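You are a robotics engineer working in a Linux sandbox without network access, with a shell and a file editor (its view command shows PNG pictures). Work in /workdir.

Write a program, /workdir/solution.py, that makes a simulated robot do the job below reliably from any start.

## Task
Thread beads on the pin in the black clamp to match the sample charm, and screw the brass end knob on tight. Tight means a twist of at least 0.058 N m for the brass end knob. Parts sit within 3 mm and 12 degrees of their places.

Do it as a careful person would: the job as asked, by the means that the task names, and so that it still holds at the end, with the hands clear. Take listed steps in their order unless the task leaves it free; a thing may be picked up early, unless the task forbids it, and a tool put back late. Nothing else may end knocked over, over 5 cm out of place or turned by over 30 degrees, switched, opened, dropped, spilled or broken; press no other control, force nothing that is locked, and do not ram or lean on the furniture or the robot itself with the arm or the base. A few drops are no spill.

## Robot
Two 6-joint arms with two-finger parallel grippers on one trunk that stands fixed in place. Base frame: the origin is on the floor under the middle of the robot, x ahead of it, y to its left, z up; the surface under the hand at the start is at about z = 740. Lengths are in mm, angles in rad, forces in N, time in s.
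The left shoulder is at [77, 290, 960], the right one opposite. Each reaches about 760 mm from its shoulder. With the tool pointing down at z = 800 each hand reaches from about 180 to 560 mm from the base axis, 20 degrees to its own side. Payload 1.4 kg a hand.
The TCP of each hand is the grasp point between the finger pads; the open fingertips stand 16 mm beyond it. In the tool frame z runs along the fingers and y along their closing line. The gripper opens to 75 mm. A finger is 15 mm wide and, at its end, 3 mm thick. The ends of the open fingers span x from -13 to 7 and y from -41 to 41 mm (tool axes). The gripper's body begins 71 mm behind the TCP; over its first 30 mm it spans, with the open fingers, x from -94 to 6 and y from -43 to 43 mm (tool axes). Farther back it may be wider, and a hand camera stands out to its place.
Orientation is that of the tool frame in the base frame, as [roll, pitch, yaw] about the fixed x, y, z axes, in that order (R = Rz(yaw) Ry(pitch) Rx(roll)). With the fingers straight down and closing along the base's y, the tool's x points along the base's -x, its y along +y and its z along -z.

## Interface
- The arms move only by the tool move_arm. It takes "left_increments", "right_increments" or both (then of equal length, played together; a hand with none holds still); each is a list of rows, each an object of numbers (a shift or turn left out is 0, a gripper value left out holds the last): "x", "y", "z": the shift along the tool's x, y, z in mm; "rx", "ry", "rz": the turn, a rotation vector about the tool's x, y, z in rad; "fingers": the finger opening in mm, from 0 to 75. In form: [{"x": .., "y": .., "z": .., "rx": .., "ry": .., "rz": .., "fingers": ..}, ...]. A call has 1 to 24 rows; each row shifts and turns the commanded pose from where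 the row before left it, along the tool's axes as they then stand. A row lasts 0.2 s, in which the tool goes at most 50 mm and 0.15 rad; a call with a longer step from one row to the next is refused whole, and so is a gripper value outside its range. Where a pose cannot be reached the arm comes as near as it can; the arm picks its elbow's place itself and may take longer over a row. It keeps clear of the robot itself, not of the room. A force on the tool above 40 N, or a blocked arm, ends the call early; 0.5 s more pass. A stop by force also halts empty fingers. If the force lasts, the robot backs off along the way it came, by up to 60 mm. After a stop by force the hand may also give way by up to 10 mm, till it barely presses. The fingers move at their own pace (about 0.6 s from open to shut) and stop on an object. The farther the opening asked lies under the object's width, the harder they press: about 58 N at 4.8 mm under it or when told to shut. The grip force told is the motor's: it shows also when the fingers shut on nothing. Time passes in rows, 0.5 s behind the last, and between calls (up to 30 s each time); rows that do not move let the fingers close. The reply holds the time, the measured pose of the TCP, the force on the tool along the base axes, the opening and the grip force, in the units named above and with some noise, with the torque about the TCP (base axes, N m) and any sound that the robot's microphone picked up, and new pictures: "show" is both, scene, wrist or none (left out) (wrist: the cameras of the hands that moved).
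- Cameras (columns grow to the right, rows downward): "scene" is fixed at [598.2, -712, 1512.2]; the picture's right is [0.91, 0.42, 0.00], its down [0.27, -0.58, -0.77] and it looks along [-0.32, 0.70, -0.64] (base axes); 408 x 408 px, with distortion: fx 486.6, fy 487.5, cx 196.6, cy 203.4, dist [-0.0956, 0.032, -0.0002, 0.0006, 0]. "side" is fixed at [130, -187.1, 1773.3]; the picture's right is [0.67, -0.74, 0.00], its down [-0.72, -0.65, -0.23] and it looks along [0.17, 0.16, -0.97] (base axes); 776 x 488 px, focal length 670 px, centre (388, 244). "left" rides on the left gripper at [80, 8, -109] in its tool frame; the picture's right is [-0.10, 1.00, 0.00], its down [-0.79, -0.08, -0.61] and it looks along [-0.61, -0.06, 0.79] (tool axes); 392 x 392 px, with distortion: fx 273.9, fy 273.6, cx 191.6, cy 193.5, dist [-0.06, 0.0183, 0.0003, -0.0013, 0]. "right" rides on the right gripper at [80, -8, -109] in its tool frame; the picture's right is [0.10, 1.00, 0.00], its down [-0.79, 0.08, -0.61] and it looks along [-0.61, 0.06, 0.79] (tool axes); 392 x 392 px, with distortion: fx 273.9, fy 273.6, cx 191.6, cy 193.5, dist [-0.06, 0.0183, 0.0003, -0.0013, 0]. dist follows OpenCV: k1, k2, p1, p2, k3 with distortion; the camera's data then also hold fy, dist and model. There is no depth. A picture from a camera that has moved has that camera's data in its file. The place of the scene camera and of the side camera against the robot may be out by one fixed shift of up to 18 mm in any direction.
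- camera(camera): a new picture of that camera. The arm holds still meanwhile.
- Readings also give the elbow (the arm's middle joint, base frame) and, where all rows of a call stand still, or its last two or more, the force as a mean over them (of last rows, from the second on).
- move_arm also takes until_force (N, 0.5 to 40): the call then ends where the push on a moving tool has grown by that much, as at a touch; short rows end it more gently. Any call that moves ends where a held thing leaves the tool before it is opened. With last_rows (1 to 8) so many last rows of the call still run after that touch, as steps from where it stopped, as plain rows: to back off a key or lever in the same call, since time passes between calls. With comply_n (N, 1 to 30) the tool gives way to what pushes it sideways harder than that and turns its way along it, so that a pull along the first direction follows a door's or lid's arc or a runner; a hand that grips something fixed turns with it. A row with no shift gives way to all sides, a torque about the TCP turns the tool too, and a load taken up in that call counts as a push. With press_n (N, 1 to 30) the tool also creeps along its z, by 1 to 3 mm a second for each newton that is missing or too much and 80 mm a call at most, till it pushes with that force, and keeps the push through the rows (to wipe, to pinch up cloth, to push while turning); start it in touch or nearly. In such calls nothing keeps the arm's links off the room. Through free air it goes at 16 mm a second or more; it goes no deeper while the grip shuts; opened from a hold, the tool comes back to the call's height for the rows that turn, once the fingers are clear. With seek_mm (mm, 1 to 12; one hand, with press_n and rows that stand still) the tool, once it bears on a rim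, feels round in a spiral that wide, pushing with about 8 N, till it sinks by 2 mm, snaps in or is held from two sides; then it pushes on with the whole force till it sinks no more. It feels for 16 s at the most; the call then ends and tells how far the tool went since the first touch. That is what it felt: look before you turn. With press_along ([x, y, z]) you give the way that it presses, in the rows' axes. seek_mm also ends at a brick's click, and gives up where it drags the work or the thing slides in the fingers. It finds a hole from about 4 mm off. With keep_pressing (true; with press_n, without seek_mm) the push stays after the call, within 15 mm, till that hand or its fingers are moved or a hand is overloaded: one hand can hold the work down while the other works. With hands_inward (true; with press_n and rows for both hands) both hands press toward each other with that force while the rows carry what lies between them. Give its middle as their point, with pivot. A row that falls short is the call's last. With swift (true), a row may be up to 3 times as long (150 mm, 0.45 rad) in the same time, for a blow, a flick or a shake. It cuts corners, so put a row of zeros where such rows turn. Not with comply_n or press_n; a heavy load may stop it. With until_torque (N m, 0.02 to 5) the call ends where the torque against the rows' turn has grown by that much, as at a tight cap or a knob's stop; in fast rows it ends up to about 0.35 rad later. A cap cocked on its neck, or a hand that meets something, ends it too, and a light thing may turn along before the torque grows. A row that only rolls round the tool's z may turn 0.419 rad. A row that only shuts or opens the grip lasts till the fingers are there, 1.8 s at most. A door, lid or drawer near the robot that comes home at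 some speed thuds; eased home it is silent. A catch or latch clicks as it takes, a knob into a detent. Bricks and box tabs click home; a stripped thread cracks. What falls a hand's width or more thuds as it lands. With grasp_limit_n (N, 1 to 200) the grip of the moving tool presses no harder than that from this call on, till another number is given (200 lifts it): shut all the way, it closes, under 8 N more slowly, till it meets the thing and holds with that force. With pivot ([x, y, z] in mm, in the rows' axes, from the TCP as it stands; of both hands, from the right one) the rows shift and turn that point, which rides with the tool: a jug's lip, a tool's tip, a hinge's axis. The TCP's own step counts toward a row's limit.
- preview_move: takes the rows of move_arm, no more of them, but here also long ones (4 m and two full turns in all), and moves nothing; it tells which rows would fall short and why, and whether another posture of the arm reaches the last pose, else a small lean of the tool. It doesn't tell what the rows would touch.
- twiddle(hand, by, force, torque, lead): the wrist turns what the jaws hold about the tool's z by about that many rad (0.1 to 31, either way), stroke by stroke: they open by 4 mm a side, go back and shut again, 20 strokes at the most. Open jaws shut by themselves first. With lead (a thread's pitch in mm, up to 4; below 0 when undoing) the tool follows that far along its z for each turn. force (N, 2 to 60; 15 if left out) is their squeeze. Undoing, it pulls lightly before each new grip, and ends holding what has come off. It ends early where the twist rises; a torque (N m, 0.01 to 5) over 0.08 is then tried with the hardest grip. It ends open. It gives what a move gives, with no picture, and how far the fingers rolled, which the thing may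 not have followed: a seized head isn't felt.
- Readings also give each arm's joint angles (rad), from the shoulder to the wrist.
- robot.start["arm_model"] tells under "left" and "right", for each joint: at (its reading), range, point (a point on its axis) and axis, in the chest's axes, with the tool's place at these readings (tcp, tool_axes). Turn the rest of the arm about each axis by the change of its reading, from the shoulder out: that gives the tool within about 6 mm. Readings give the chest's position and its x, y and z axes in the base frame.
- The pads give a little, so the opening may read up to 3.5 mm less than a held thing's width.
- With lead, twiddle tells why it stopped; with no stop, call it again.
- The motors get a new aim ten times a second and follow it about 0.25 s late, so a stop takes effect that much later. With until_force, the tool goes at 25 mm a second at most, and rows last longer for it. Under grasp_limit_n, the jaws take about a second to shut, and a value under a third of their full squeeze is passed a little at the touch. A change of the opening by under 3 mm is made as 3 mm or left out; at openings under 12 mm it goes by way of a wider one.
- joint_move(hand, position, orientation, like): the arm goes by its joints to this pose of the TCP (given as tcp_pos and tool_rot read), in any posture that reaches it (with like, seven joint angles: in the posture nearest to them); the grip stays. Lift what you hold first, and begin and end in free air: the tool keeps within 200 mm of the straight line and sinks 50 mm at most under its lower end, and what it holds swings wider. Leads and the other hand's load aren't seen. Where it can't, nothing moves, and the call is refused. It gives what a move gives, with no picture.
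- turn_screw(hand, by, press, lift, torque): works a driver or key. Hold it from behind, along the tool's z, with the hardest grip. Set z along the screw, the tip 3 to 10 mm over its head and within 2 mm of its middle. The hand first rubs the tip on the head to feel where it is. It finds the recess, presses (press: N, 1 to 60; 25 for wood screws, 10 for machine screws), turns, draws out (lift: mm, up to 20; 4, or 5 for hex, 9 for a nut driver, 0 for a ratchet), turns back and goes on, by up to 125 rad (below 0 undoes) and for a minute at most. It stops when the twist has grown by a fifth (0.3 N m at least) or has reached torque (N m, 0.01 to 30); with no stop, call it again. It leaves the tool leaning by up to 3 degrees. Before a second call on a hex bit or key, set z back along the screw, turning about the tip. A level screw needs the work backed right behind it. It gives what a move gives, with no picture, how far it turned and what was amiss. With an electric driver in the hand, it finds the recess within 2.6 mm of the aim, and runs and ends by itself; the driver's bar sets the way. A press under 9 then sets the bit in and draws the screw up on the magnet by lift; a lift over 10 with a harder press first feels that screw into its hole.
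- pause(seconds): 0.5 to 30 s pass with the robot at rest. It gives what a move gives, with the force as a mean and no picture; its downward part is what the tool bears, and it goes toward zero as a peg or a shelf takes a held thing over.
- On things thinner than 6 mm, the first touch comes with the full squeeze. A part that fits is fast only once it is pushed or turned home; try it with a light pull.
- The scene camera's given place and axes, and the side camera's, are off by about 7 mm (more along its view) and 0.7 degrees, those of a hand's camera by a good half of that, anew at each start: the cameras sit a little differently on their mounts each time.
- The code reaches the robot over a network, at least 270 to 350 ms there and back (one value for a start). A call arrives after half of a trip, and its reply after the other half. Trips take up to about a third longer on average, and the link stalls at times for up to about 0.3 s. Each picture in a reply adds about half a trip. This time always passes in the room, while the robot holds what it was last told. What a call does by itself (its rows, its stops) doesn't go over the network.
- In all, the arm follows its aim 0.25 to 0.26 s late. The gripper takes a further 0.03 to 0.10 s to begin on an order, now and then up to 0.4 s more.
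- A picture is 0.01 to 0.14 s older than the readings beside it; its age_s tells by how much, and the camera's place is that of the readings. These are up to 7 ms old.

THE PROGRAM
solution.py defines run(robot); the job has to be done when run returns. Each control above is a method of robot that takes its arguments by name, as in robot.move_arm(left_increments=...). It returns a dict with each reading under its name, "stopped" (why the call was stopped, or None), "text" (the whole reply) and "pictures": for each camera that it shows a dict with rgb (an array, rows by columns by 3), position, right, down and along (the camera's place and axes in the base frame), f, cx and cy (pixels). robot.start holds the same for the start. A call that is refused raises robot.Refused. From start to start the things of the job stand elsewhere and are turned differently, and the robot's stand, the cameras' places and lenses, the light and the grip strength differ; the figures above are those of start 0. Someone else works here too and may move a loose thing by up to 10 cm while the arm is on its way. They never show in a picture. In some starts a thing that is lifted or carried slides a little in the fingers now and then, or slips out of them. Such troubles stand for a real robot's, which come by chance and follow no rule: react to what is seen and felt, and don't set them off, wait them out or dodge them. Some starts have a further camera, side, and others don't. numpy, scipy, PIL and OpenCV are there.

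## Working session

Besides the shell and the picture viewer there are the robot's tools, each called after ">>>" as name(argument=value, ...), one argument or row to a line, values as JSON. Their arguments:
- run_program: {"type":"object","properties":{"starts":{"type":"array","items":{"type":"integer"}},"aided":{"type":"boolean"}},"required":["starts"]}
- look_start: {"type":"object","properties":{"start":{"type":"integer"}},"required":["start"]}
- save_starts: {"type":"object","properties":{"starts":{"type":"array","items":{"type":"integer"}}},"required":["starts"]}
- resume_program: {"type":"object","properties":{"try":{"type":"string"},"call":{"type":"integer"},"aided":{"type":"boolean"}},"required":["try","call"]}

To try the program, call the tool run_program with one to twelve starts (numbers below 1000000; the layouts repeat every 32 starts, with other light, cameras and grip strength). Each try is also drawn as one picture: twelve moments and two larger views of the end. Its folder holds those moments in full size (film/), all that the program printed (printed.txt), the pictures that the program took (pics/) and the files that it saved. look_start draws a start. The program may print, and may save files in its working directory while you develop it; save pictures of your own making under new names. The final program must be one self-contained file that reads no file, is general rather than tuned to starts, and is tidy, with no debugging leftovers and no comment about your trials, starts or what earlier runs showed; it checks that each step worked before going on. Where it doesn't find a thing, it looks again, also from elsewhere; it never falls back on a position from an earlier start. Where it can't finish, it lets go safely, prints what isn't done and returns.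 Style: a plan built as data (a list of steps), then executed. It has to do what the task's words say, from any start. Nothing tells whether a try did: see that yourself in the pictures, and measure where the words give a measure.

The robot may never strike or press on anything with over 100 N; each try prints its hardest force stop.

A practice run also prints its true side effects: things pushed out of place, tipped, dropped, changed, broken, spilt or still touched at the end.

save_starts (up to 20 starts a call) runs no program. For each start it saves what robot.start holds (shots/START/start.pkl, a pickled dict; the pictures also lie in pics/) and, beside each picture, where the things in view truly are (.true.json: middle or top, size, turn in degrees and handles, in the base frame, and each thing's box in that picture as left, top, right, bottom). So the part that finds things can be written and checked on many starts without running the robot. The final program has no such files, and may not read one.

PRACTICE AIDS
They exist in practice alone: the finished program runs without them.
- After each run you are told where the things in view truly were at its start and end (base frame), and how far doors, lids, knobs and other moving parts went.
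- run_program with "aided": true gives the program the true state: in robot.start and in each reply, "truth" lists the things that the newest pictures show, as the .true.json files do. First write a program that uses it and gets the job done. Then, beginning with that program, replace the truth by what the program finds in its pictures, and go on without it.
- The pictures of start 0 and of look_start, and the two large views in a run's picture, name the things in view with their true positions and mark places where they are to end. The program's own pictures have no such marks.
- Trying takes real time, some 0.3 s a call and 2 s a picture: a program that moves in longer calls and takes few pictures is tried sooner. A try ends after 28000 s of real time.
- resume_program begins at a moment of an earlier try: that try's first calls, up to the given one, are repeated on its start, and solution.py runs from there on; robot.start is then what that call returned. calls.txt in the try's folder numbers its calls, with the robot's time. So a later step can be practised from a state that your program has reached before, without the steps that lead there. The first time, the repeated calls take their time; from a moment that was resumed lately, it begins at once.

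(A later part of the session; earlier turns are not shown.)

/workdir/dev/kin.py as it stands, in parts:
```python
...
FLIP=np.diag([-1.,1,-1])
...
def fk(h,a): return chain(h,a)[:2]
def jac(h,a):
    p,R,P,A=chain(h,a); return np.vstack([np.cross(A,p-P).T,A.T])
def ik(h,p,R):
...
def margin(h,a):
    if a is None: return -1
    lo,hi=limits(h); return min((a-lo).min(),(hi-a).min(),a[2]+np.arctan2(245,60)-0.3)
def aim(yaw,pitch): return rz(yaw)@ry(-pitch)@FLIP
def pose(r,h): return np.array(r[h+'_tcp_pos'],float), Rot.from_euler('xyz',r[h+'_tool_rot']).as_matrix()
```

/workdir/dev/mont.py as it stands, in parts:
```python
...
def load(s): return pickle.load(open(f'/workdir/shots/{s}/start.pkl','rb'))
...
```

```bash
cd /workdir/dev && cat > t3.py <<'E'
from kin import *
import pickle,re
np.set_printoptions(precision=2,suppress=True,linewidth=180)
L=pickle.load(open('../runs/003_start0/log.pkl','rb'))
C=[np.array(re.search(r'cmd \[(.*?)\]',l).group(1).split(),float) for l in open('../runs/003_start0/printed.txt') if l.startswith('left cmd')]
h='left'
for r,c in zip(L,C):
    a=ik(h,*pose(r,h)); ac=ik(h,c,FLIP); tau=jac(h,a).T@np.r_[np.array(r['left_force'])/1000,r['left_wrist_torque']]
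    print(c,np.degrees(a),'cmd-meas',np.degrees(ac-a),'tau',-tau)
E
python3 t3.py
```

```text
[ 330.   60. 1000.] [-37.    27.85 -25.34  -3.99  -0.88  35.82] cmd-meas [-0.4   1.11 -1.14  1.51  0.88  1.57] tau [ 0.1  -0.72 -1.69 -1.23 -0.1   0.21]
[365.  20. 960.] [-38.31  42.63 -40.31  -2.9   -0.83  37.7 ] cmd-meas [-0.43  0.23  0.52 -0.17  0.83  1.04] tau [-0.01 -1.39 -2.37 -1.9  -0.22  0.31]
[365.  20. 935.] [-38.37  42.5  -33.26  -8.73  -0.66  38.11] cmd-meas [-0.37 -0.72  1.06 -0.85  0.66  0.63] tau [-0.75  0.68  1.44  1.15 -0.16 -0.03]
[365.  20. 935.] [-38.44  42.55 -33.33  -8.66  -0.4   38.23] cmd-meas [-0.3  -0.77  1.13 -0.91  0.4   0.51] tau [-0.73  1.22  1.78  1.16 -0.12 -0.02]
[367.  20. 935.] [-38.4   42.64 -33.44  -8.55  -0.47  38.19] cmd-meas [-0.18 -0.38  0.41 -0.68  0.47  0.39] tau [-0.29 -0.09 -0.01  0.04 -0.09  0.08]
[369.  20. 935.] [-38.4   42.6  -33.37  -8.58  -0.47  38.19] cmd-meas [-0.02  0.16 -0.52 -0.3   0.47  0.23] tau [ 0.37 -0.95 -1.62 -1.2   0.09  0.16]
[371.  20. 935.] [-38.35  42.57 -34.1   -8.57  -0.4   38.15] cmd-meas [ 0.09  0.7  -0.66  0.06  0.4   0.12] tau [ 0.42 -1.16 -2.14 -1.66  0.03  0.23]
[373.  20. 935.] [-38.2   42.69 -34.72  -8.51  -0.5   38.11] cmd-meas [ 0.09  1.09 -0.92  0.37  0.5   0.  ] tau [ 0.   -1.34 -2.32 -1.75 -0.17  0.22]
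[371.  20. 935.] [-38.29  42.66 -34.98  -8.55  -0.46  38.09] cmd-meas [0.03 0.61 0.22 0.03 0.46 0.18] tau [-0.03  0.25 -0.03 -0.2   0.05  0.02]
[369.  20. 935.] [-38.32  42.56 -34.82  -8.68  -0.55  38.12] cmd-meas [-0.1   0.2   0.93 -0.19  0.55  0.3 ] tau [-0.1   0.51  0.71  0.48  0.02 -0.01]
[367.  20. 935.] [-38.39  42.56 -33.87  -8.7   -0.47  38.19] cmd-meas [-0.19 -0.29  0.84 -0.53  0.47  0.39] tau [-0.46  0.93  1.43  0.98 -0.04 -0.09]
[365.  20. 935.] [-38.43  42.55 -33.38  -8.69  -0.5   38.11] cmd-meas [-0.31 -0.78  1.18 -0.89  0.5   0.63] tau [-0.61  0.72  1.69  1.44 -0.1  -0.11]
[365.  22. 935.] [-38.39  42.47 -32.6   -8.73  -0.49  38.18] cmd-meas [-0.15 -1.09  1.05 -1.11  0.49  0.36] tau [-0.34  1.03  1.78  1.3   0.06 -0.16]
[365.  24. 935.] [-38.3   42.53 -32.12  -8.87  -0.44  38.08] cmd-meas [-0.04 -1.53  1.22 -1.24  0.44  0.26] tau [-0.36  0.62  1.84  1.65  0.03 -0.2 ]
[365.  26. 935.] [-38.13  42.38 -31.28  -9.3   -0.49  38.15] cmd-meas [-0.   -1.75  1.02 -1.07  0.49 -0.01] tau [-0.49  0.87  1.81  1.41 -0.01 -0.16]
[365.  24. 935.] [-38.23  42.37 -31.25  -9.33  -0.49  38.12] cmd-meas [-0.11 -1.36  0.35 -0.78  0.49  0.22] tau [ 0.17 -0.13  1.31  1.59  0.16 -0.2 ]
[365.  22. 935.] [-38.43  42.57 -31.61  -9.09  -0.41  38.2 ] cmd-meas [-0.11 -1.18  0.06 -0.75  0.41  0.34] tau [-0.07  0.15  0.6   0.58  0.03 -0.03]
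[365.  20. 935.] [-38.44  42.64 -31.74  -8.99  -0.44  38.1 ] cmd-meas [-0.3  -0.87 -0.46 -0.59  0.44  0.64] tau [-0.52 -0.66 -0.77 -0.42 -0.26  0.15]
[365.  20. 937.] [-38.43  42.53 -31.81  -9.01  -0.42  38.1 ] cmd-meas [-0.31 -0.71 -0.92 -0.08  0.42  0.64] tau [-0.01 -0.96 -1.28 -0.75 -0.07  0.14]
[365.  20. 939.] [-38.42  42.54 -32.4   -9.    -0.49  38.1 ] cmd-meas [-0.32 -0.67 -0.88  0.41  0.49  0.64] tau [ 0.24 -1.31 -1.65 -0.94 -0.04  0.15]
[365.  20. 941.] [-38.46  42.59 -33.38  -8.56  -0.48  38.13] cmd-meas [-0.28 -0.66 -0.46  0.47  0.48  0.61] tau [ 0.21 -0.89 -1.43 -1.   -0.02  0.19]
[365.  20. 943.] [-38.44  42.51 -33.23  -8.46  -0.53  38.12] cmd-meas [-0.3  -0.51 -1.18  0.87  0.53  0.62] tau [-0.32 -0.88 -1.27 -0.82 -0.19  0.17]
[365.  20. 941.] [-38.46  42.5  -33.25  -8.48  -0.49  38.13] cmd-meas [-0.28 -0.56 -0.6   0.38  0.49  0.61] tau [-0.13 -0.95 -0.91 -0.36 -0.11  0.06]
[365.  20. 939.] [-38.48  42.44 -33.16  -8.63  -0.48  38.15] cmd-meas [-0.26 -0.56 -0.13  0.04  0.48  0.59] tau [-0.06 -0.2   0.2   0.38  0.01  0.03]
[365.  20. 937.] [-38.47  42.46 -33.17  -8.64  -0.48  38.15] cmd-meas [-0.27 -0.64  0.44 -0.45  0.48  0.59] tau [-0.26  0.16  0.87  0.89 -0.03 -0.04]
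[365.  20. 935.] [-38.5   42.33 -32.96  -8.86  -0.45  38.18] cmd-meas [-0.24 -0.56  0.76 -0.72  0.45  0.56] tau [-0.27  0.78  1.58  1.26  0.04 -0.13]
[300.  60. 960.] [-40.01  23.8   -8.81 -13.17  -0.5   39.62] cmd-meas [-0.19 -1.63  1.35 -1.54  0.5   0.58] tau [-0.54  0.71  1.48  0.85 -0.1  -0.04]
[217.  83. 900.] [-46.42   9.55  23.93 -30.51  -0.62  45.76] cmd-meas [-0.77 -1.51  0.54 -2.01  0.62  1.43] tau [-0.23  0.19  1.09  0.77 -0.02 -0.05]
[217.  83. 800.] [-46.81  18.68  35.57 -53.35  -0.65  46.37] cmd-meas [-0.38  0.82  0.62 -2.34  0.65  0.82] tau [-0.16  0.42  0.15 -0.22 -0.01  0.09]
[217.  83. 780.] [-46.9   21.5   36.96 -58.18  -0.6   46.52] cmd-meas [-0.29  1.29  0.55 -2.12  0.6   0.67] tau [-0.14  0.31  0.12 -0.14 -0.03  0.07]
[305.  41. 800.] [-43.47  34.16  12.7  -40.84  -1.34  41.68] cmd-meas [ 1.6   1.61 -2.64 -4.99  1.34  0.19] tau [ 2.24  0.52 -2.78 -2.1   0.61  0.22]
[280.  60. 960.] [-42.28  19.33  -0.98 -18.21  -0.79  41.16] cmd-meas [ 0.01 -0.61 -1.77  2.23  0.79  1.12] tau [-0.37 -0.52 -0.39  0.09 -0.24  0.07]Traceback (most recent call last):
  File "/workdir/dev/t3.py", line 9, in <module>
    print(c,np.degrees(a),'cmd-meas',np.degrees(ac-a),'tau',-tau)
                                                ~~^~
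TypeError: unsupported operand type(s) for -: 'NoneType' and 'float'
```

```bash
cd /workdir && cat > dev/arm.py <<'E'
from kin import *
import pickle, time
np.set_printoptions(precision=2,suppress=True,linewidth=200)
class Arm:
    def __init__(s,robot,h,log):
        s.robot,s.h,s.log=robot,h,log; s.r=robot.start; s.cmd=pose(s.r,h)
    def note(s,r,tag=''):
        s.r=r; s.log.append((tag,s.h,s.cmd,r)); return r
    def q(s): return ik(s.h,*pose(s.r,s.h))
    def jmove(s,p,R):
        r=s.robot.joint_move(hand=s.h,position=[float(v) for v in p],orientation=[float(v) for v in Rot.from_matrix(R).as_euler('xyz')])
        s.cmd=(np.array(p,float),R); return s.note(r,'j')
    def rows(s,p,R,step=30,turn=0.12,n=1):
        p0,R0=s.cmd; p=np.array(p,float)
        rv=Rot.from_matrix(R0.T@R).as_rotvec()
        n=int(max(n,np.ceil(np.linalg.norm(p-p0)/step),np.ceil(np.linalg.norm(rv)/turn)))
        rows=[];Rc=R0
        for i in range(n):
            d=Rc.T@(p-p0)/n
            rows.append({k:float(v) for k,v in zip(('x','y','z','rx','ry','rz'),np.r_[d,rv/n])}); Rc=Rc@Rot.from_rotvec(rv/n).as_matrix()
        s.cmd=(p,R); return rows
    def send(s,rows,show='none',tag='',**kw):
        return s.note(s.robot.move_arm(**{s.h+'_increments':rows},show=show,**kw),tag)
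    def go(s,p,R,fingers=None,show='none',still=0,step=30,tag='',**kw):
        rows=s.rows(p,R,step)
        if fingers is not None: rows[0]['fingers']=fingers
        return s.send(rows+[{}]*still,show,tag,**kw)
E
cat > solution.py <<'E'
import sys; sys.path.insert(0,'/workdir/dev')
from arm import *
def run(robot):
    LOG=[]
    A=Arm(robot,'left',LOG)
    p=np.array([350,130,980.]); R=aim(-0.5,np.radians(25))
    r=A.jmove(p,R); print(r['text'])
    a0=ik('left',p,R); k=0
    for d,n in ((1,8),(-1,16),(1,8)):
        for i in range(n):
            k+=d; a=a0+np.radians(0.3*k)*np.array([1,1,-1,1,1,1])
            r=A.go(*fk('left',a),show='wrist',still=1,fingers=20)
            print(k,np.degrees(A.q()-a0),np.degrees(a-A.q()),r['left_force'],r['t'])
    for i in range(3):
        r=A.note(robot.pause(seconds=3)); print(np.degrees(a-A.q()),r['left_force'])
    rng=np.random.default_rng(0)
    for i in range(24):
        d=rng.choice([-1,1],6)*np.radians(rng.uniform(2,4,6))*(-1)**i
        a=a0+d; q0=A.q(); step=[30,8][i//12]
        if margin('left',a)<0: continue
        rows=A.rows(*fk('left',a),step=step,turn=0.12*step/30)
        r=A.send(rows[:24],show='wrist'); print(np.degrees(a-q0),np.degrees(a-A.q()),r['left_force'],len(rows))
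        r=A.send([{}]); print('        ',np.degrees(a-A.q()))
    pickle.dump(LOG,open('log.pkl','wb'))
E
```

```text
(no output)
```

>>> run_program(
  starts=[1,9],
)

```text
start 1: the program ran to its end; ended at 133 s after 84 calls; force stops 0; side effects: none; picture: runs/004_start1/film.png
truly, at the start (base frame, mm): red round bead middle [573.0, -132.0, 749.0], turned 62.0 degrees; cream cube bead middle [274.0, 206.0, 748.0], turned 13.0 degrees; teal barrel bead middle [392.0, 7.0, 759.0], turned -178.0 degrees; yellow round bead middle [595.0, 96.0, 749.0], turned 25.0 degrees; blue cube bead middle [306.0, 70.0, 748.0], turned 124.0 degrees; cream round bead middle [506.0, -1.0, 749.0], turned -57.0 degrees; brass end knob middle [393.0, 87.0, 748.0], turned 31.0 degrees; blue barrel bead middle [355.0, -35.0, 759.0], turned -55.0 degrees; charm pin middle [465.0, 70.0, 826.0], turned -90.0 degrees; red cube bead middle [387.0, 211.0, 756.0], turned -90.0 degrees; dark bead board middle [369.0, -54.0, 747.0], turned -55.0 degrees; teal round bead middle [435.0, 211.0, 757.0], turned -90.0 degrees; pale bead board middle [435.0, 235.0, 747.0], turned -90.0 degrees; sample charm middle [577.0, 163.0, 825.0], turned -65.0 degrees
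truly, at the end (base frame, mm): red round bead middle [573.0, -132.0, 749.0], turned 62.0 degrees; cream cube bead middle [274.0, 206.0, 748.0], turned 13.0 degrees; teal barrel bead middle [392.0, 7.0, 759.0], turned -178.0 degrees; yellow round bead middle [595.0, 96.0, 749.0], turned 25.0 degrees; blue cube bead middle [306.0, 70.0, 748.0], turned 124.0 degrees; cream round bead middle [506.0, -1.0, 749.0], turned -57.0 degrees; brass end knob middle [393.0, 87.0, 748.0], turned 31.0 degrees; charm pin middle [465.0, 70.0, 826.0], turned -90.0 degrees; red cube bead middle [387.0, 211.0, 756.0], turned -90.0 degrees; teal round bead middle [435.0, 211.0, 757.0], turned -90.0 degrees; blue barrel bead middle [355.0, -35.0, 759.0], turned -55.0 degrees; pale bead board middle [435.0, 235.0, 747.0], turned -90.0 degrees; dark bead board middle [369.0, -54.0, 747.0], turned -55.0 degrees; sample charm middle [577.0, 163.0, 825.0], turned -65.0 degrees
85] [-1.7, -0.3, -1.8] 2
         [ 0.42  0.19 -0.94 -0.88  0.99 -0.68]
[-5.57 -1.24 -5.78  4.14 -4.66 -2.35] [-0.16 -1.   -1.18  1.48 -1.32 -1.16] [0.1, 0.8, -2.5] 2
         [-0.16 -0.91 -1.23  0.9  -0.79 -0.9 ]
[-0.61 -0.26 -2.49  2.59 -0.45 -0.56] [-0.24 -0.37 -1.11  0.69 -0.45 -0.53] [-1.5, 1.8, -2.3] 1
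         [-0.25 -0.39 -1.04  0.64 -0.45 -0.52]
[ 5.43  6.32  6.37 -7.12  4.7  -0.46] [ 0.46  0.62  0.98 -1.63  1.09 -0.63] [0.7, -0.5, 2.7] 3
         [ 0.43  0.65  0.94 -0.82  0.87 -0.67]
[ 1.33  1.14  1.43  5.34  2.58 -0.99] [ 0.6   0.8   1.1   1.07  1.03 -0.85] [-1.0, -0.1, 1.6] 2
         [ 0.56  0.7   1.03  0.61  1.03 -0.81]
[ 0.43 -7.11 -0.35  1.39 -0.03  6.83] [ 0.28 -0.67 -0.59  0.95  0.26  1.49] [-0.1, -0.1, -1.0] 2
         [ 0.3  -0.64 -0.64  0.83  0.25  0.78]
[-1.24 -0.23 -1.14  1.26 -5.66  0.77] [-0.26 -0.29 -1.    0.76 -1.25  0.59] [-1.0, 0.3, -1.9] 4
         [-0.28 -0.3  -0.95  0.75 -0.98  0.55]
[ 0.35  5.99  0.95 -5.89 -0.48 -0.83] [ 0.26  0.98  0.68 -0.91 -0.61 -0.8 ] [0.5, -0.7, 1.3] 6
         [ 0.27  0.99  0.63 -0.64 -0.63 -0.8 ]
[-5.    1.3  -6.41 -1.13 -1.23 -5.86] [-0.37  1.06 -1.43 -0.55 -0.72 -1.26] [-4.3, 3.1, -2.3] 8
         [-0.33  1.01 -1.33 -0.6  -0.8  -1.2 ]
[ 6.17  0.58  4.89 -0.17 -1.38 -0.91] [ 0.27  0.43  0.69 -0.14 -0.68 -0.56] [-0.2, -0.8, 1.2] 8
         [ 0.29  0.47  0.61 -0.09 -0.74 -0.69]
[ 0.02 -5.1  -6.16  5.12  5.69 -0.56] [ 0.1  -0.97 -1.46  1.1   0.87 -0.52] [0.5, 0.8, -1.7] 9
         [ 0.16 -1.02 -1.33  0.97  0.61 -0.47]
[ 0.4  -0.44 -1.4   1.07 -4.88 -1.18] [ 0.14 -0.53 -1.21  0.68 -1.25 -0.94] [-2.3, 0.2, -2.6] 3
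         [ 0.17 -0.47 -1.26  0.78 -0.98 -0.97]
[-6.33 -0.76 -1.26  2.43  4.8   4.57] [-0.13 -0.52 -1.32  0.91  0.85  0.72] [-1.2, 1.4, -2.5] 4
         [-0.18 -0.49 -1.21  0.78  0.87  0.77]
[-1.32 -1.58 -0.82  0.93  1.7   1.57] [-0.33 -1.42 -0.92  0.5   0.89  0.68] [0.1, 0.4, -3.5] 1
         [-0.25 -1.05 -0.87  0.49  0.82  0.62]
[ 6.85  6.    4.8  -6.21  0.78 -6.  ] [ 0.48  1.03  0.71 -0.92  0.3  -0.96] [-0.8, 0.0, 2.3] 10
         [ 0.45  0.93  0.77 -0.87  0.36 -0.82]
[-5.94 -4.68 -5.53  5.07 -5.47 -1.25] [-0.02 -1.09 -1.49  1.18 -1.36 -0.92] [0.4, 0.4, -2.4] 10
         [-0.05 -1.14 -1.41  0.98 -1.24 -0.89]
[ 5.37  4.38  4.94  1.    3.98 -1.27] [ 0.46  1.11  0.61  0.48  0.85 -0.9 ] [-0.3, -1.5, 1.1] 11
         [ 0.51  0.95  0.6   0.42  0.56 -1.06]
[ 0.49  0.38 -3.92  0.72 -4.82  0.07] [ 0.4   0.37 -1.59  0.61 -1.26  0.09] [-3.9, 0.6, -2.5] 5
         [ 0.4   0.38 -1.41  0.65 -1.03  0.08]

start 9: the program ran to its end; ended at 131 s after 84 calls; force stops 0; side effects: none; picture: runs/004_start9/film.png
truly, at the start (base frame, mm): red round bead middle [476.0, -11.0, 749.0], turned -117.0 degrees; cream cube bead middle [288.0, 201.0, 748.0], turned -133.0 degrees; teal barrel bead middle [301.0, 32.0, 751.0], turned -53.0 degrees; yellow round bead middle [267.0, -40.0, 749.0], turned -143.0 degrees; blue cube bead middle [493.0, -61.0, 748.0], turned -75.0 degrees; cream round bead middle [261.0, 32.0, 749.0], turned 13.0 degrees; brass end knob middle [602.0, -119.0, 748.0], turned -150.0 degrees; red cube bead middle [337.0, 111.0, 756.0], turned -90.0 degrees; blue barrel bead middle [385.0, -171.0, 759.0], turned -90.0 degrees; dark bead board middle [385.0, -195.0, 747.0], turned -90.0 degrees; charm pin middle [415.0, -30.0, 826.0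], turned -90.0 degrees; teal round bead middle [385.0, 111.0, 757.0], turned -90.0 degrees; pale bead board middle [385.0, 135.0, 747.0], turned -90.0 degrees; sample charm middle [553.0, -8.0, 825.0], turned -71.0 degrees
truly, at the end (base frame, mm): red round bead middle [476.0, -11.0, 749.0], turned -117.0 degrees; cream cube bead middle [288.0, 201.0, 748.0], turned -133.0 degrees; teal barrel bead middle [301.0, 32.0, 751.0], turned -53.0 degrees; yellow round bead middle [267.0, -40.0, 749.0], turned -143.0 degrees; blue cube bead middle [493.0, -61.0, 748.0], turned -75.0 degrees; cream round bead middle [261.0, 32.0, 749.0], turned 13.0 degrees; brass end knob middle [602.0, -119.0, 748.0], turned -150.0 degrees; red cube bead middle [337.0, 111.0, 756.0], turned -90.0 degrees; teal round bead middle [385.0, 111.0, 757.0], turned -90.0 degrees; pale bead board middle [385.0, 135.0, 747.0], turned -90.0 degrees; charm pin middle [415.0, -30.0, 826.0], turned -90.0 degrees; blue barrel bead middle [385.0, -171.0, 759.0], turned -90.0 degrees; dark bead board middle [385.0, -195.0, 747.0], turned -90.0 degrees; sample charm middle [553.0, -8.0, 825.0], turned -71.0 degrees; bearing cap middle [445.0, -492.0, 754.0], turned -90.0 degrees
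 [-1.2, -1.2, -0.9] 2
         [ 0.42  0.18 -0.7  -0.94  0.62 -0.62]
[-5.58 -1.24 -5.53  4.08 -5.03 -2.29] [-0.01 -0.97 -1.2   1.29 -1.17 -1.09] [-0.2, -0.5, -2.7] 2
         [-0.03 -1.05 -0.98  0.8  -0.8  -0.92]
[-0.48 -0.4  -2.24  2.48 -0.46 -0.58] [-0.1  -0.28 -0.92  1.05 -0.62 -0.66] [-1.3, 1.8, -2.3] 1
         [-0.1  -0.33 -0.8   0.58 -0.63 -0.66]
[ 5.58  6.38  6.61 -7.19  4.52 -0.6 ] [ 0.59  0.9   0.51 -1.5   0.97 -0.65] [1.3, -0.8, 1.7] 3
         [ 0.54  0.81  0.62 -0.82  0.8  -0.55]
[ 1.44  1.31  1.11  5.34  2.51 -0.88] [ 0.3   0.49  1.    1.09  1.08 -0.68] [-0.8, -0.6, 1.2] 2
         [ 0.36  0.46  1.05  0.45  0.83 -0.67]
[ 0.23 -7.35 -0.33  1.23 -0.23  6.97] [ 0.18 -0.44 -0.29  0.79 -0.03  1.43] [-0.6, -0.6, -0.7] 2
         [ 0.22 -0.48 -0.24  0.76 -0.01  0.56]
[-1.33 -0.07 -0.74  1.2  -5.92  0.55] [-0.28 -0.04 -0.76  0.68 -1.13  0.57] [-0.1, 1.7, -2.2] 4
         [-0.23  0.03 -0.77  0.71 -0.93  0.52]
[ 0.4   6.33  1.13 -5.93 -0.42 -0.85] [ 0.13  0.91  0.66 -0.92 -0.43 -0.68] [0.5, 0.2, 2.0] 6
         [ 0.19  0.88  0.67 -0.68 -0.53 -0.73]
[-5.07  1.19 -6.37 -1.18 -1.14 -5.79] [-0.38  1.   -1.21 -0.83 -0.93 -1.01] [-2.9, 2.6, -1.5] 8
         [-0.38  0.95 -1.17 -0.82 -0.88 -0.8 ]
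[ 6.12  0.51  5.04 -0.38 -1.46 -0.52] [ 0.43  0.34  1.06 -0.36 -0.81 -0.34] [0.4, -1.5, 1.8] 8
         [ 0.42  0.3   1.09 -0.41 -0.69 -0.33]
[ 0.15 -5.27 -5.68  4.8   5.73 -0.2 ] [ 0.26 -1.22 -1.34  1.25  0.64 -0.21] [-0.1, -0.3, -2.9] 9
         [ 0.23 -1.28 -0.94  0.68  0.54 -0.18]
[ 0.47 -0.7  -1.01  0.78 -4.95 -0.88] [ 0.3  -0.76 -0.95  0.64 -1.42 -0.93] [-0.2, 0.3, -2.6] 3
         [ 0.36 -0.65 -1.06  0.76 -1.16 -0.88]
[-6.15 -0.94 -1.06  2.4   4.62  4.67] [-0.39 -0.82 -1.04  0.84  0.98  0.95] [1.4, 0.7, -2.5] 4
         [-0.3  -0.87 -0.95  0.76  0.66  0.67]
[-1.45 -1.95 -0.56  0.92  1.49  1.48] [-0.54 -1.02 -0.6   0.72  1.02  0.89] [1.7, -0.2, -0.9] 1
         [-0.33 -1.   -0.56  0.69  0.64  0.71]
[ 6.77  6.05  5.11 -6.02  0.6  -5.91] [ 0.37  1.3   0.3  -0.66  0.4  -1.02] [-0.2, -0.4, 1.7] 10
         [ 0.39  1.22  0.28 -0.39  0.36 -0.83]
[-5.99 -4.38 -6.02  5.54 -5.47 -1.25] [-0.09 -0.98 -1.47  1.17 -1.41 -1.01] [0.6, 0.3, -1.6] 10
         [-0.   -0.95 -1.47  1.02 -1.4  -0.99]
[ 5.42  4.57  4.89  1.03  3.82 -1.37] [ 0.52  0.92  0.96  0.38  0.91 -0.74] [-0.3, -1.0, 1.0] 11
         [ 0.51  0.88  0.9   0.43  0.76 -0.84]
[ 0.49  0.31 -3.62  0.73 -4.62  0.3 ] [ 0.45  0.23 -1.15  0.72 -1.33  0.2 ] [-1.9, 0.9, -2.1] 5
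         [ 0.42  0.2  -1.06  0.66 -1.09  0.23]
```

```bash
cd /workdir && head -62 runs/004_start1/printed.txt; sed -n 20,56p runs/004_start9/printed.txt
```

```text
t: 1.1
left_tcp_pos: [339.9, 132.3, 977.9]
left_tool_rot: [-3.102, 0.368, 2.71]
left_force: [4.0, -1.5, 1.9]
left_wrist_torque: [0.0, 0.12, -0.01]
left_width: 75.0
left_grasp_force: 0.1
left_joint angles: [0.525, 0.03, 0.0, 1.806, 0.935, 1.566, 0.087]
left_elbow: [83.9, 286.0, 1224.1]
right_tcp_pos: [265.2, -71.4, 1002.5]
right_tool_rot: [-3.136, 0.012, -3.13]
right_force: [-0.1, -0.3, -0.2]
right_wrist_torque: [0.0, 0.02, 0.01]
right_width: 75.0
right_grasp_force: 0.1
right_joint angles: [0.749, 0.255, 0.0, 1.445, 1.436, 1.583, 0.737]
right_elbow: [122.9, -240.8, 1215.0]
chest position: [0.1, -0.1, 960.0]
chest axes: [[1.0, 0.0, 0.0], [0.0, 1.0, 0.0], [0.0, 0.0, 1.0]]
1 [ 0.43  1.17 -0.87  0.85 -0.33  0.85] [-0.13 -0.87  0.57 -0.55  0.63 -0.55] [2.6, -1.7, 2.1] 2.4
2 [ 0.52  1.21 -0.91  0.92 -0.04  0.87] [ 0.08 -0.61  0.31 -0.32  0.64 -0.27] [0.5, -0.1, 0.0] 3.8
3 [ 0.8   1.23 -0.95  0.93 -0.14  0.77] [ 0.1  -0.33  0.05 -0.03  1.04  0.13] [0.6, 0.3, -0.2] 5.3
4 [ 0.76  1.26 -1.    0.99  0.39  0.92] [ 0.44 -0.06 -0.2   0.21  0.81  0.28] [-1.6, -0.8, -0.8] 6.8
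5 [ 1.05  1.28 -1.01  0.98  0.7   0.97] [ 0.45  0.22 -0.49  0.52  0.8   0.53] [-0.7, -0.3, -1.0] 8.2
6 [ 1.57  1.33 -1.07  1.17  0.65  1.01] [ 0.23  0.47 -0.73  0.63  1.15  0.79] [-3.2, 1.2, -1.5] 9.6
7 [ 1.66  1.32 -1.02  1.39  1.28  1.31] [ 0.44  0.78 -1.08  0.71  0.82  0.79] [-3.9, 2.3, -3.2] 11.0
8 [ 2.14  1.4  -1.1   1.44  1.26  1.39] [ 0.26  1.   -1.3   0.96  1.14  1.01] [-4.1, 1.7, -1.8] 12.4
7 [ 2.08  1.52 -1.25  1.7   1.29  1.5 ] [ 0.02  0.58 -0.85  0.4   0.81  0.6 ] [-3.4, 1.7, -1.5] 14.1
6 [ 1.83  1.37 -1.09  1.58  1.26  1.42] [-0.03  0.43 -0.71  0.22  0.54  0.38] [-2.6, 1.9, -1.6] 15.5
5 [ 1.84  1.37 -1.12  1.6   1.15  1.41] [-0.34  0.13 -0.38 -0.1   0.35  0.09] [-1.2, -0.3, -0.3] 16.9
4 [ 1.52  1.45 -1.19  1.6   1.16  1.44] [-0.32 -0.25 -0.01 -0.4   0.04 -0.24] [-0.7, 1.2, -0.1] 18.4
3 [ 1.15  1.27 -1.01  1.48  1.15  1.41] [-0.25 -0.37  0.11 -0.58 -0.25 -0.51] [1.1, 0.3, 0.0] 19.8
2 [ 0.92  1.32 -1.1   1.44  0.97  1.25] [-0.32 -0.72  0.5  -0.84 -0.37 -0.65] [1.9, -1.8, 0.8] 21.3
1 [ 0.73  1.29 -1.04  1.18  0.91  1.21] [-0.43 -0.99  0.74 -0.88 -0.61 -0.91] [3.0, -2.0, 1.8] 22.7
0 [ 0.25  1.25 -0.92  0.7   0.86  0.9 ] [-0.25 -1.25  0.92 -0.7  -0.86 -0.9 ] [4.2, -1.6, 1.9] 24.2
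-1 [-0.04  1.3  -0.91  0.73  0.41  0.54] [-0.26 -1.6   1.21 -1.03 -0.71 -0.84] [4.1, -1.8, 2.5] 25.7
-2 [-0.29  0.77 -0.48  0.42  0.2   0.04] [-0.31 -1.37  1.08 -1.02 -0.8  -0.64] [3.7, -2.1, 2.1] 27.2
-3 [-0.63  0.2   0.17 -0.29 -0.01 -0.09] [-0.27 -1.1   0.73 -0.61 -0.89 -0.81] [2.8, -2.0, 1.2] 28.6
-4 [-0.99  0.22  0.15 -0.3  -0.29 -0.43] [-0.21 -1.42  1.05 -0.9  -0.91 -0.77] [3.9, -1.8, 2.8] 30.1
-5 [-1.28 -0.24  0.61 -0.76 -0.52 -0.69] [-0.22 -1.26  0.89 -0.74 -0.98 -0.81] [4.7, -1.6, 2.8] 31.6
-6 [-1.45 -0.32  0.66 -0.85 -1.02 -0.9 ] [-0.35 -1.48  1.14 -0.95 -0.78 -0.9 ] [4.2, -2.0, 2.0] 33.1
-7 [-1.9  -0.64  0.78 -1.06 -1.09 -1.07] [-0.2  -1.46  1.32 -1.04 -1.01 -1.03] [3.8, -1.7, 1.5] 34.6
-8 [-2.09 -1.29  1.52 -1.66 -1.49 -1.31] [-0.31 -1.11  0.88 -0.74 -0.91 -1.09] [3.3, -3.3, 1.7] 36.1
-7 [-2.02 -1.28  1.5  -1.66 -1.46 -1.47] [-0.08 -0.82  0.6  -0.44 -0.64 -0.63] [2.0, -2.0, 0.3] 37.5
-6 [-1.93 -1.3   1.55 -1.68 -1.45 -1.45] [ 0.13 -0.5   0.25 -0.12 -0.35 -0.35] [1.2, -0.9, -0.8] 39.0
-5 [-1.83 -1.33  1.58 -1.68 -1.41 -1.49] [ 0.33 -0.17 -0.08  0.18 -0.09 -0.01] [-0.3, 0.1, -0.3] 40.5
-4 [-1.48 -1.3   1.6  -1.72 -1.39 -1.45] [ 0.28  0.1  -0.4   0.52  0.19  0.25] [-0.7, -0.6, -0.7] 41.9
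-3 [-1.1  -1.2   1.42 -1.53 -1.38 -1.43] [ 0.2   0.3  -0.52  0.63  0.48  0.53] [-1.9, 0.4, -1.6] 43.3
-2 [-1.02 -1.22  1.46 -1.56 -1.2  -1.29] [ 0.42  0.62 -0.86  0.96  0.6   0.69] [-3.2, 0.5, -1.7] 44.9
-1 [-0.71 -1.18  1.41 -0.97 -1.06 -1.  ] [ 0.41  0.88 -1.11  0.67  0.76  0.7 ] [-3.9, 1.3, -2.3] 46.5
0 [-0.25 -0.86  1.26 -0.92 -1.13 -0.9 ] [ 0.25  0.86 -1.26  0.92  1.13  0.9 ] [-3.4, 2.0, -3.2] 48.0
[ 0.2   0.77 -1.08  0.83  1.15  0.95] [-4.2, 1.6, -2.0]
[ 0.14  0.84 -1.11  0.9   1.15  0.94] [-3.6, 1.5, -3.4]
[ 0.11  0.87 -1.1   0.98  1.17  0.98] [-3.1, 1.0, -2.3]
[ 2.14  4.49  2.72 -2.23 -2.29 -2.11] [ 0.49  0.91  0.53 -1.   -1.25 -1.08] [0.8, -1.3, 2.4] 2
         [ 0.47  0.87  0.54 -0.8  -1.02 -0.79]
[-5.28 -4.82  0.17  0.06 -1.29  5.38] [-0.04 -0.72 -0.18  0.24 -0.69  1.19] [2.2, -0.7, 0.3] 2
         [-0.03 -0.66 -0.18  0.23 -0.73  0.5 ]
[ 1.44 -1.94 -6.93 -0.65  0.23 -6.58] [ 0.24 -0.83 -1.18 -0.44  0.32 -1.35] [-0.6, -1.2, 0.2] 2
         [ 0.33 -0.85 -1.04 -0.52  0.1  -0.71]
[-0.79 -0.29  4.53 -0.73 -0.19  0.67] [-0.35 -0.25  0.75 -0.66 -0.08  0.69] [2.3, -1.4, 1.5] 2
         [-0.31 -0.18  0.59 -0.57 -0.1   0.65]
1 [ 0.07  0.97 -0.87  0.87 -0.52  0.91] [ 0.23 -0.67  0.57 -0.57  0.82 -0.61] [2.0, -2.4, 0.9] 2.4
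2 [ 0.26  0.95 -0.84  0.87 -0.2   1.  ] [ 0.34 -0.35  0.24 -0.27  0.8  -0.4 ] [0.8, -1.4, 0.8] 3.9
3 [ 0.53  0.96 -0.83  0.86  0.02  0.97] [ 0.37 -0.06 -0.07  0.04  0.88 -0.07] [-1.1, 0.0, -0.7] 5.3
4 [ 0.76  1.01 -0.85  0.85  0.38  1.02] [ 0.44  0.19 -0.35  0.35  0.82  0.18] [-1.3, 0.3, -0.6] 6.8
5 [ 1.03  1.02 -0.85  0.85  0.74  1.03] [ 0.47  0.48 -0.65  0.65  0.76  0.47] [-2.4, 1.4, -2.4] 8.3
6 [ 1.42  1.13 -0.87  1.18  0.99  1.26] [ 0.38  0.67 -0.93  0.62  0.81  0.54] [-3.4, 2.2, -2.8] 9.7
7 [ 1.42  1.23 -0.79  1.16  1.64  1.58] [ 0.68  0.87 -1.31  0.94  0.46  0.52] [-4.0, 1.8, -2.0] 11.1
8 [ 2.13  1.54 -1.25  1.47  1.64  1.62] [ 0.27  0.86 -1.15  0.93  0.76  0.78] [-3.7, 1.8, -1.7] 12.6
7 [ 1.94  1.52 -1.27  1.52  1.67  1.68] [ 0.16  0.58 -0.83  0.58  0.43  0.42] [-2.7, 2.3, -1.2] 14.1
6 [ 1.91  1.52 -1.29  1.53  1.52  1.6 ] [-0.11  0.28 -0.51  0.27  0.28  0.2 ] [-1.9, 0.7, -1.2] 15.5
5 [ 1.79  1.45 -1.17  1.36  1.51  1.56] [-0.29  0.05 -0.33  0.14 -0.01 -0.06] [-2.3, 0.8, -0.9] 17.0
4 [ 1.71  1.44 -1.25  1.45  1.38  1.52] [-0.51 -0.24  0.05 -0.25 -0.18 -0.32] [0.9, -1.0, 1.1] 18.5
3 [ 1.22  1.46 -1.31  1.54  1.37  1.5 ] [-0.32 -0.56  0.41 -0.64 -0.47 -0.6 ] [1.9, -0.8, 1.9] 19.9
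2 [ 0.82  1.42 -1.21  1.25  1.27  1.5 ] [-0.22 -0.82  0.61 -0.65 -0.67 -0.9 ] [2.6, -0.8, 0.9] 21.4
1 [ 0.7   1.39 -1.19  0.94  0.86  1.18] [-0.4  -1.09  0.89 -0.64 -0.56 -0.88] [2.5, -0.9, 1.1] 22.8
0 [ 0.18  1.32 -0.8   0.62  0.85  1.03] [-0.18 -1.32  0.8  -0.62 -0.85 -1.03] [3.4, -1.7, 1.7] 24.2
-1 [-0.05  1.16 -0.7   0.5   0.6   0.71] [-0.25 -1.46  1.   -0.8  -0.9  -1.01] [4.0, -2.4, 1.7] 25.7
-2 [-0.42  0.8  -0.51  0.43  0.53  0.52] [-0.18 -1.4   1.11 -1.03 -1.13 -1.12] [4.4, -2.2, 1.7] 27.1
-3 [-0.45  0.25  0.11 -0.05 -0.13 -0.19] [-0.45 -1.15  0.79 -0.85 -0.77 -0.71] [3.4, -1.6, 1.4] 28.6
-4 [-0.63  0.01  0.2  -0.32 -0.61 -0.5 ] [-0.57 -1.21  1.   -0.88 -0.59 -0.7 ] [3.6, -2.0, 2.3] 30.0
-5 [-1.03 -0.22  0.54 -0.6  -0.68 -0.65] [-0.47 -1.28  0.96 -0.9  -0.82 -0.85] [5.4, -1.4, 2.3] 31.4
-6 [-1.64 -0.38  0.55 -0.56 -0.71 -0.73] [-0.16 -1.42  1.25 -1.24 -1.09 -1.07] [4.0, -1.8, 2.0] 32.9
-7 [-1.6  -0.75  0.82 -0.99 -1.41 -1.13] [-0.5  -1.35  1.28 -1.11 -0.69 -0.97] [3.3, -2.3, 1.3] 34.3
-8 [-2.05 -1.06  1.24 -1.32 -1.6  -1.65] [-0.35 -1.34  1.16 -1.08 -0.8  -0.75] [3.6, -3.1, 2.2] 35.7
-7 [-2.06 -1.1   1.31 -1.41 -1.65 -1.75] [-0.04 -1.    0.79 -0.69 -0.45 -0.35] [2.1, -0.8, 0.3] 37.1
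-6 [-1.8  -1.12  1.35 -1.48 -1.67 -1.78] [-0.   -0.68  0.45 -0.32 -0.13 -0.02] [2.6, -1.6, 0.7] 38.6
-5 [-1.82 -1.03  1.26 -1.36 -1.43 -1.65] [ 0.32 -0.47  0.24 -0.14 -0.07  0.15] [0.8, -0.8, 0.6] 40.1
-4 [-1.7  -1.06  1.33 -1.41 -1.41 -1.61] [ 0.5  -0.14 -0.13  0.21  0.21  0.41] [-0.8, -0.7, -1.1] 41.5
-3 [-1.14 -1.07  1.33 -1.41 -1.49 -1.64] [ 0.24  0.17 -0.43  0.51  0.59  0.74] [-0.2, 0.0, -1.1] 42.9
-2 [-1.16 -0.96  1.21 -1.05 -1.35 -1.11] [ 0.56  0.36 -0.61  0.45  0.75  0.51] [-2.7, 0.1, -2.6] 44.4
-1 [-0.64 -0.96  1.16 -1.   -1.18 -1.01] [ 0.34  0.66 -0.86  0.7   0.88  0.71] [-2.3, 0.8, -1.5] 45.8
0 [-0.48 -0.84  1.2  -0.82 -0.81 -0.69] [ 0.48  0.84 -1.2   0.82  0.81  0.69] [-3.6, 1.3, -3.0] 47.3
[ 0.42  0.79 -1.06  0.73  0.78  0.64] [-4.3, 2.1, -2.0]
[ 0.36  0.78 -0.93  0.66  0.83  0.75] [-3.7, 1.5, -2.5]
[ 0.31  0.72 -0.8   0.6   0.8   0.69] [-3.5, 1.7, -2.6]
[ 2.35  4.34  3.02 -2.62 -2.66 -2.4 ] [ 0.62  0.83  0.89 -1.56 -1.34 -1.31] [-0.2, -0.7, 2.2] 2
         [ 0.59  0.83  0.85 -1.   -1.03 -1.12]
```

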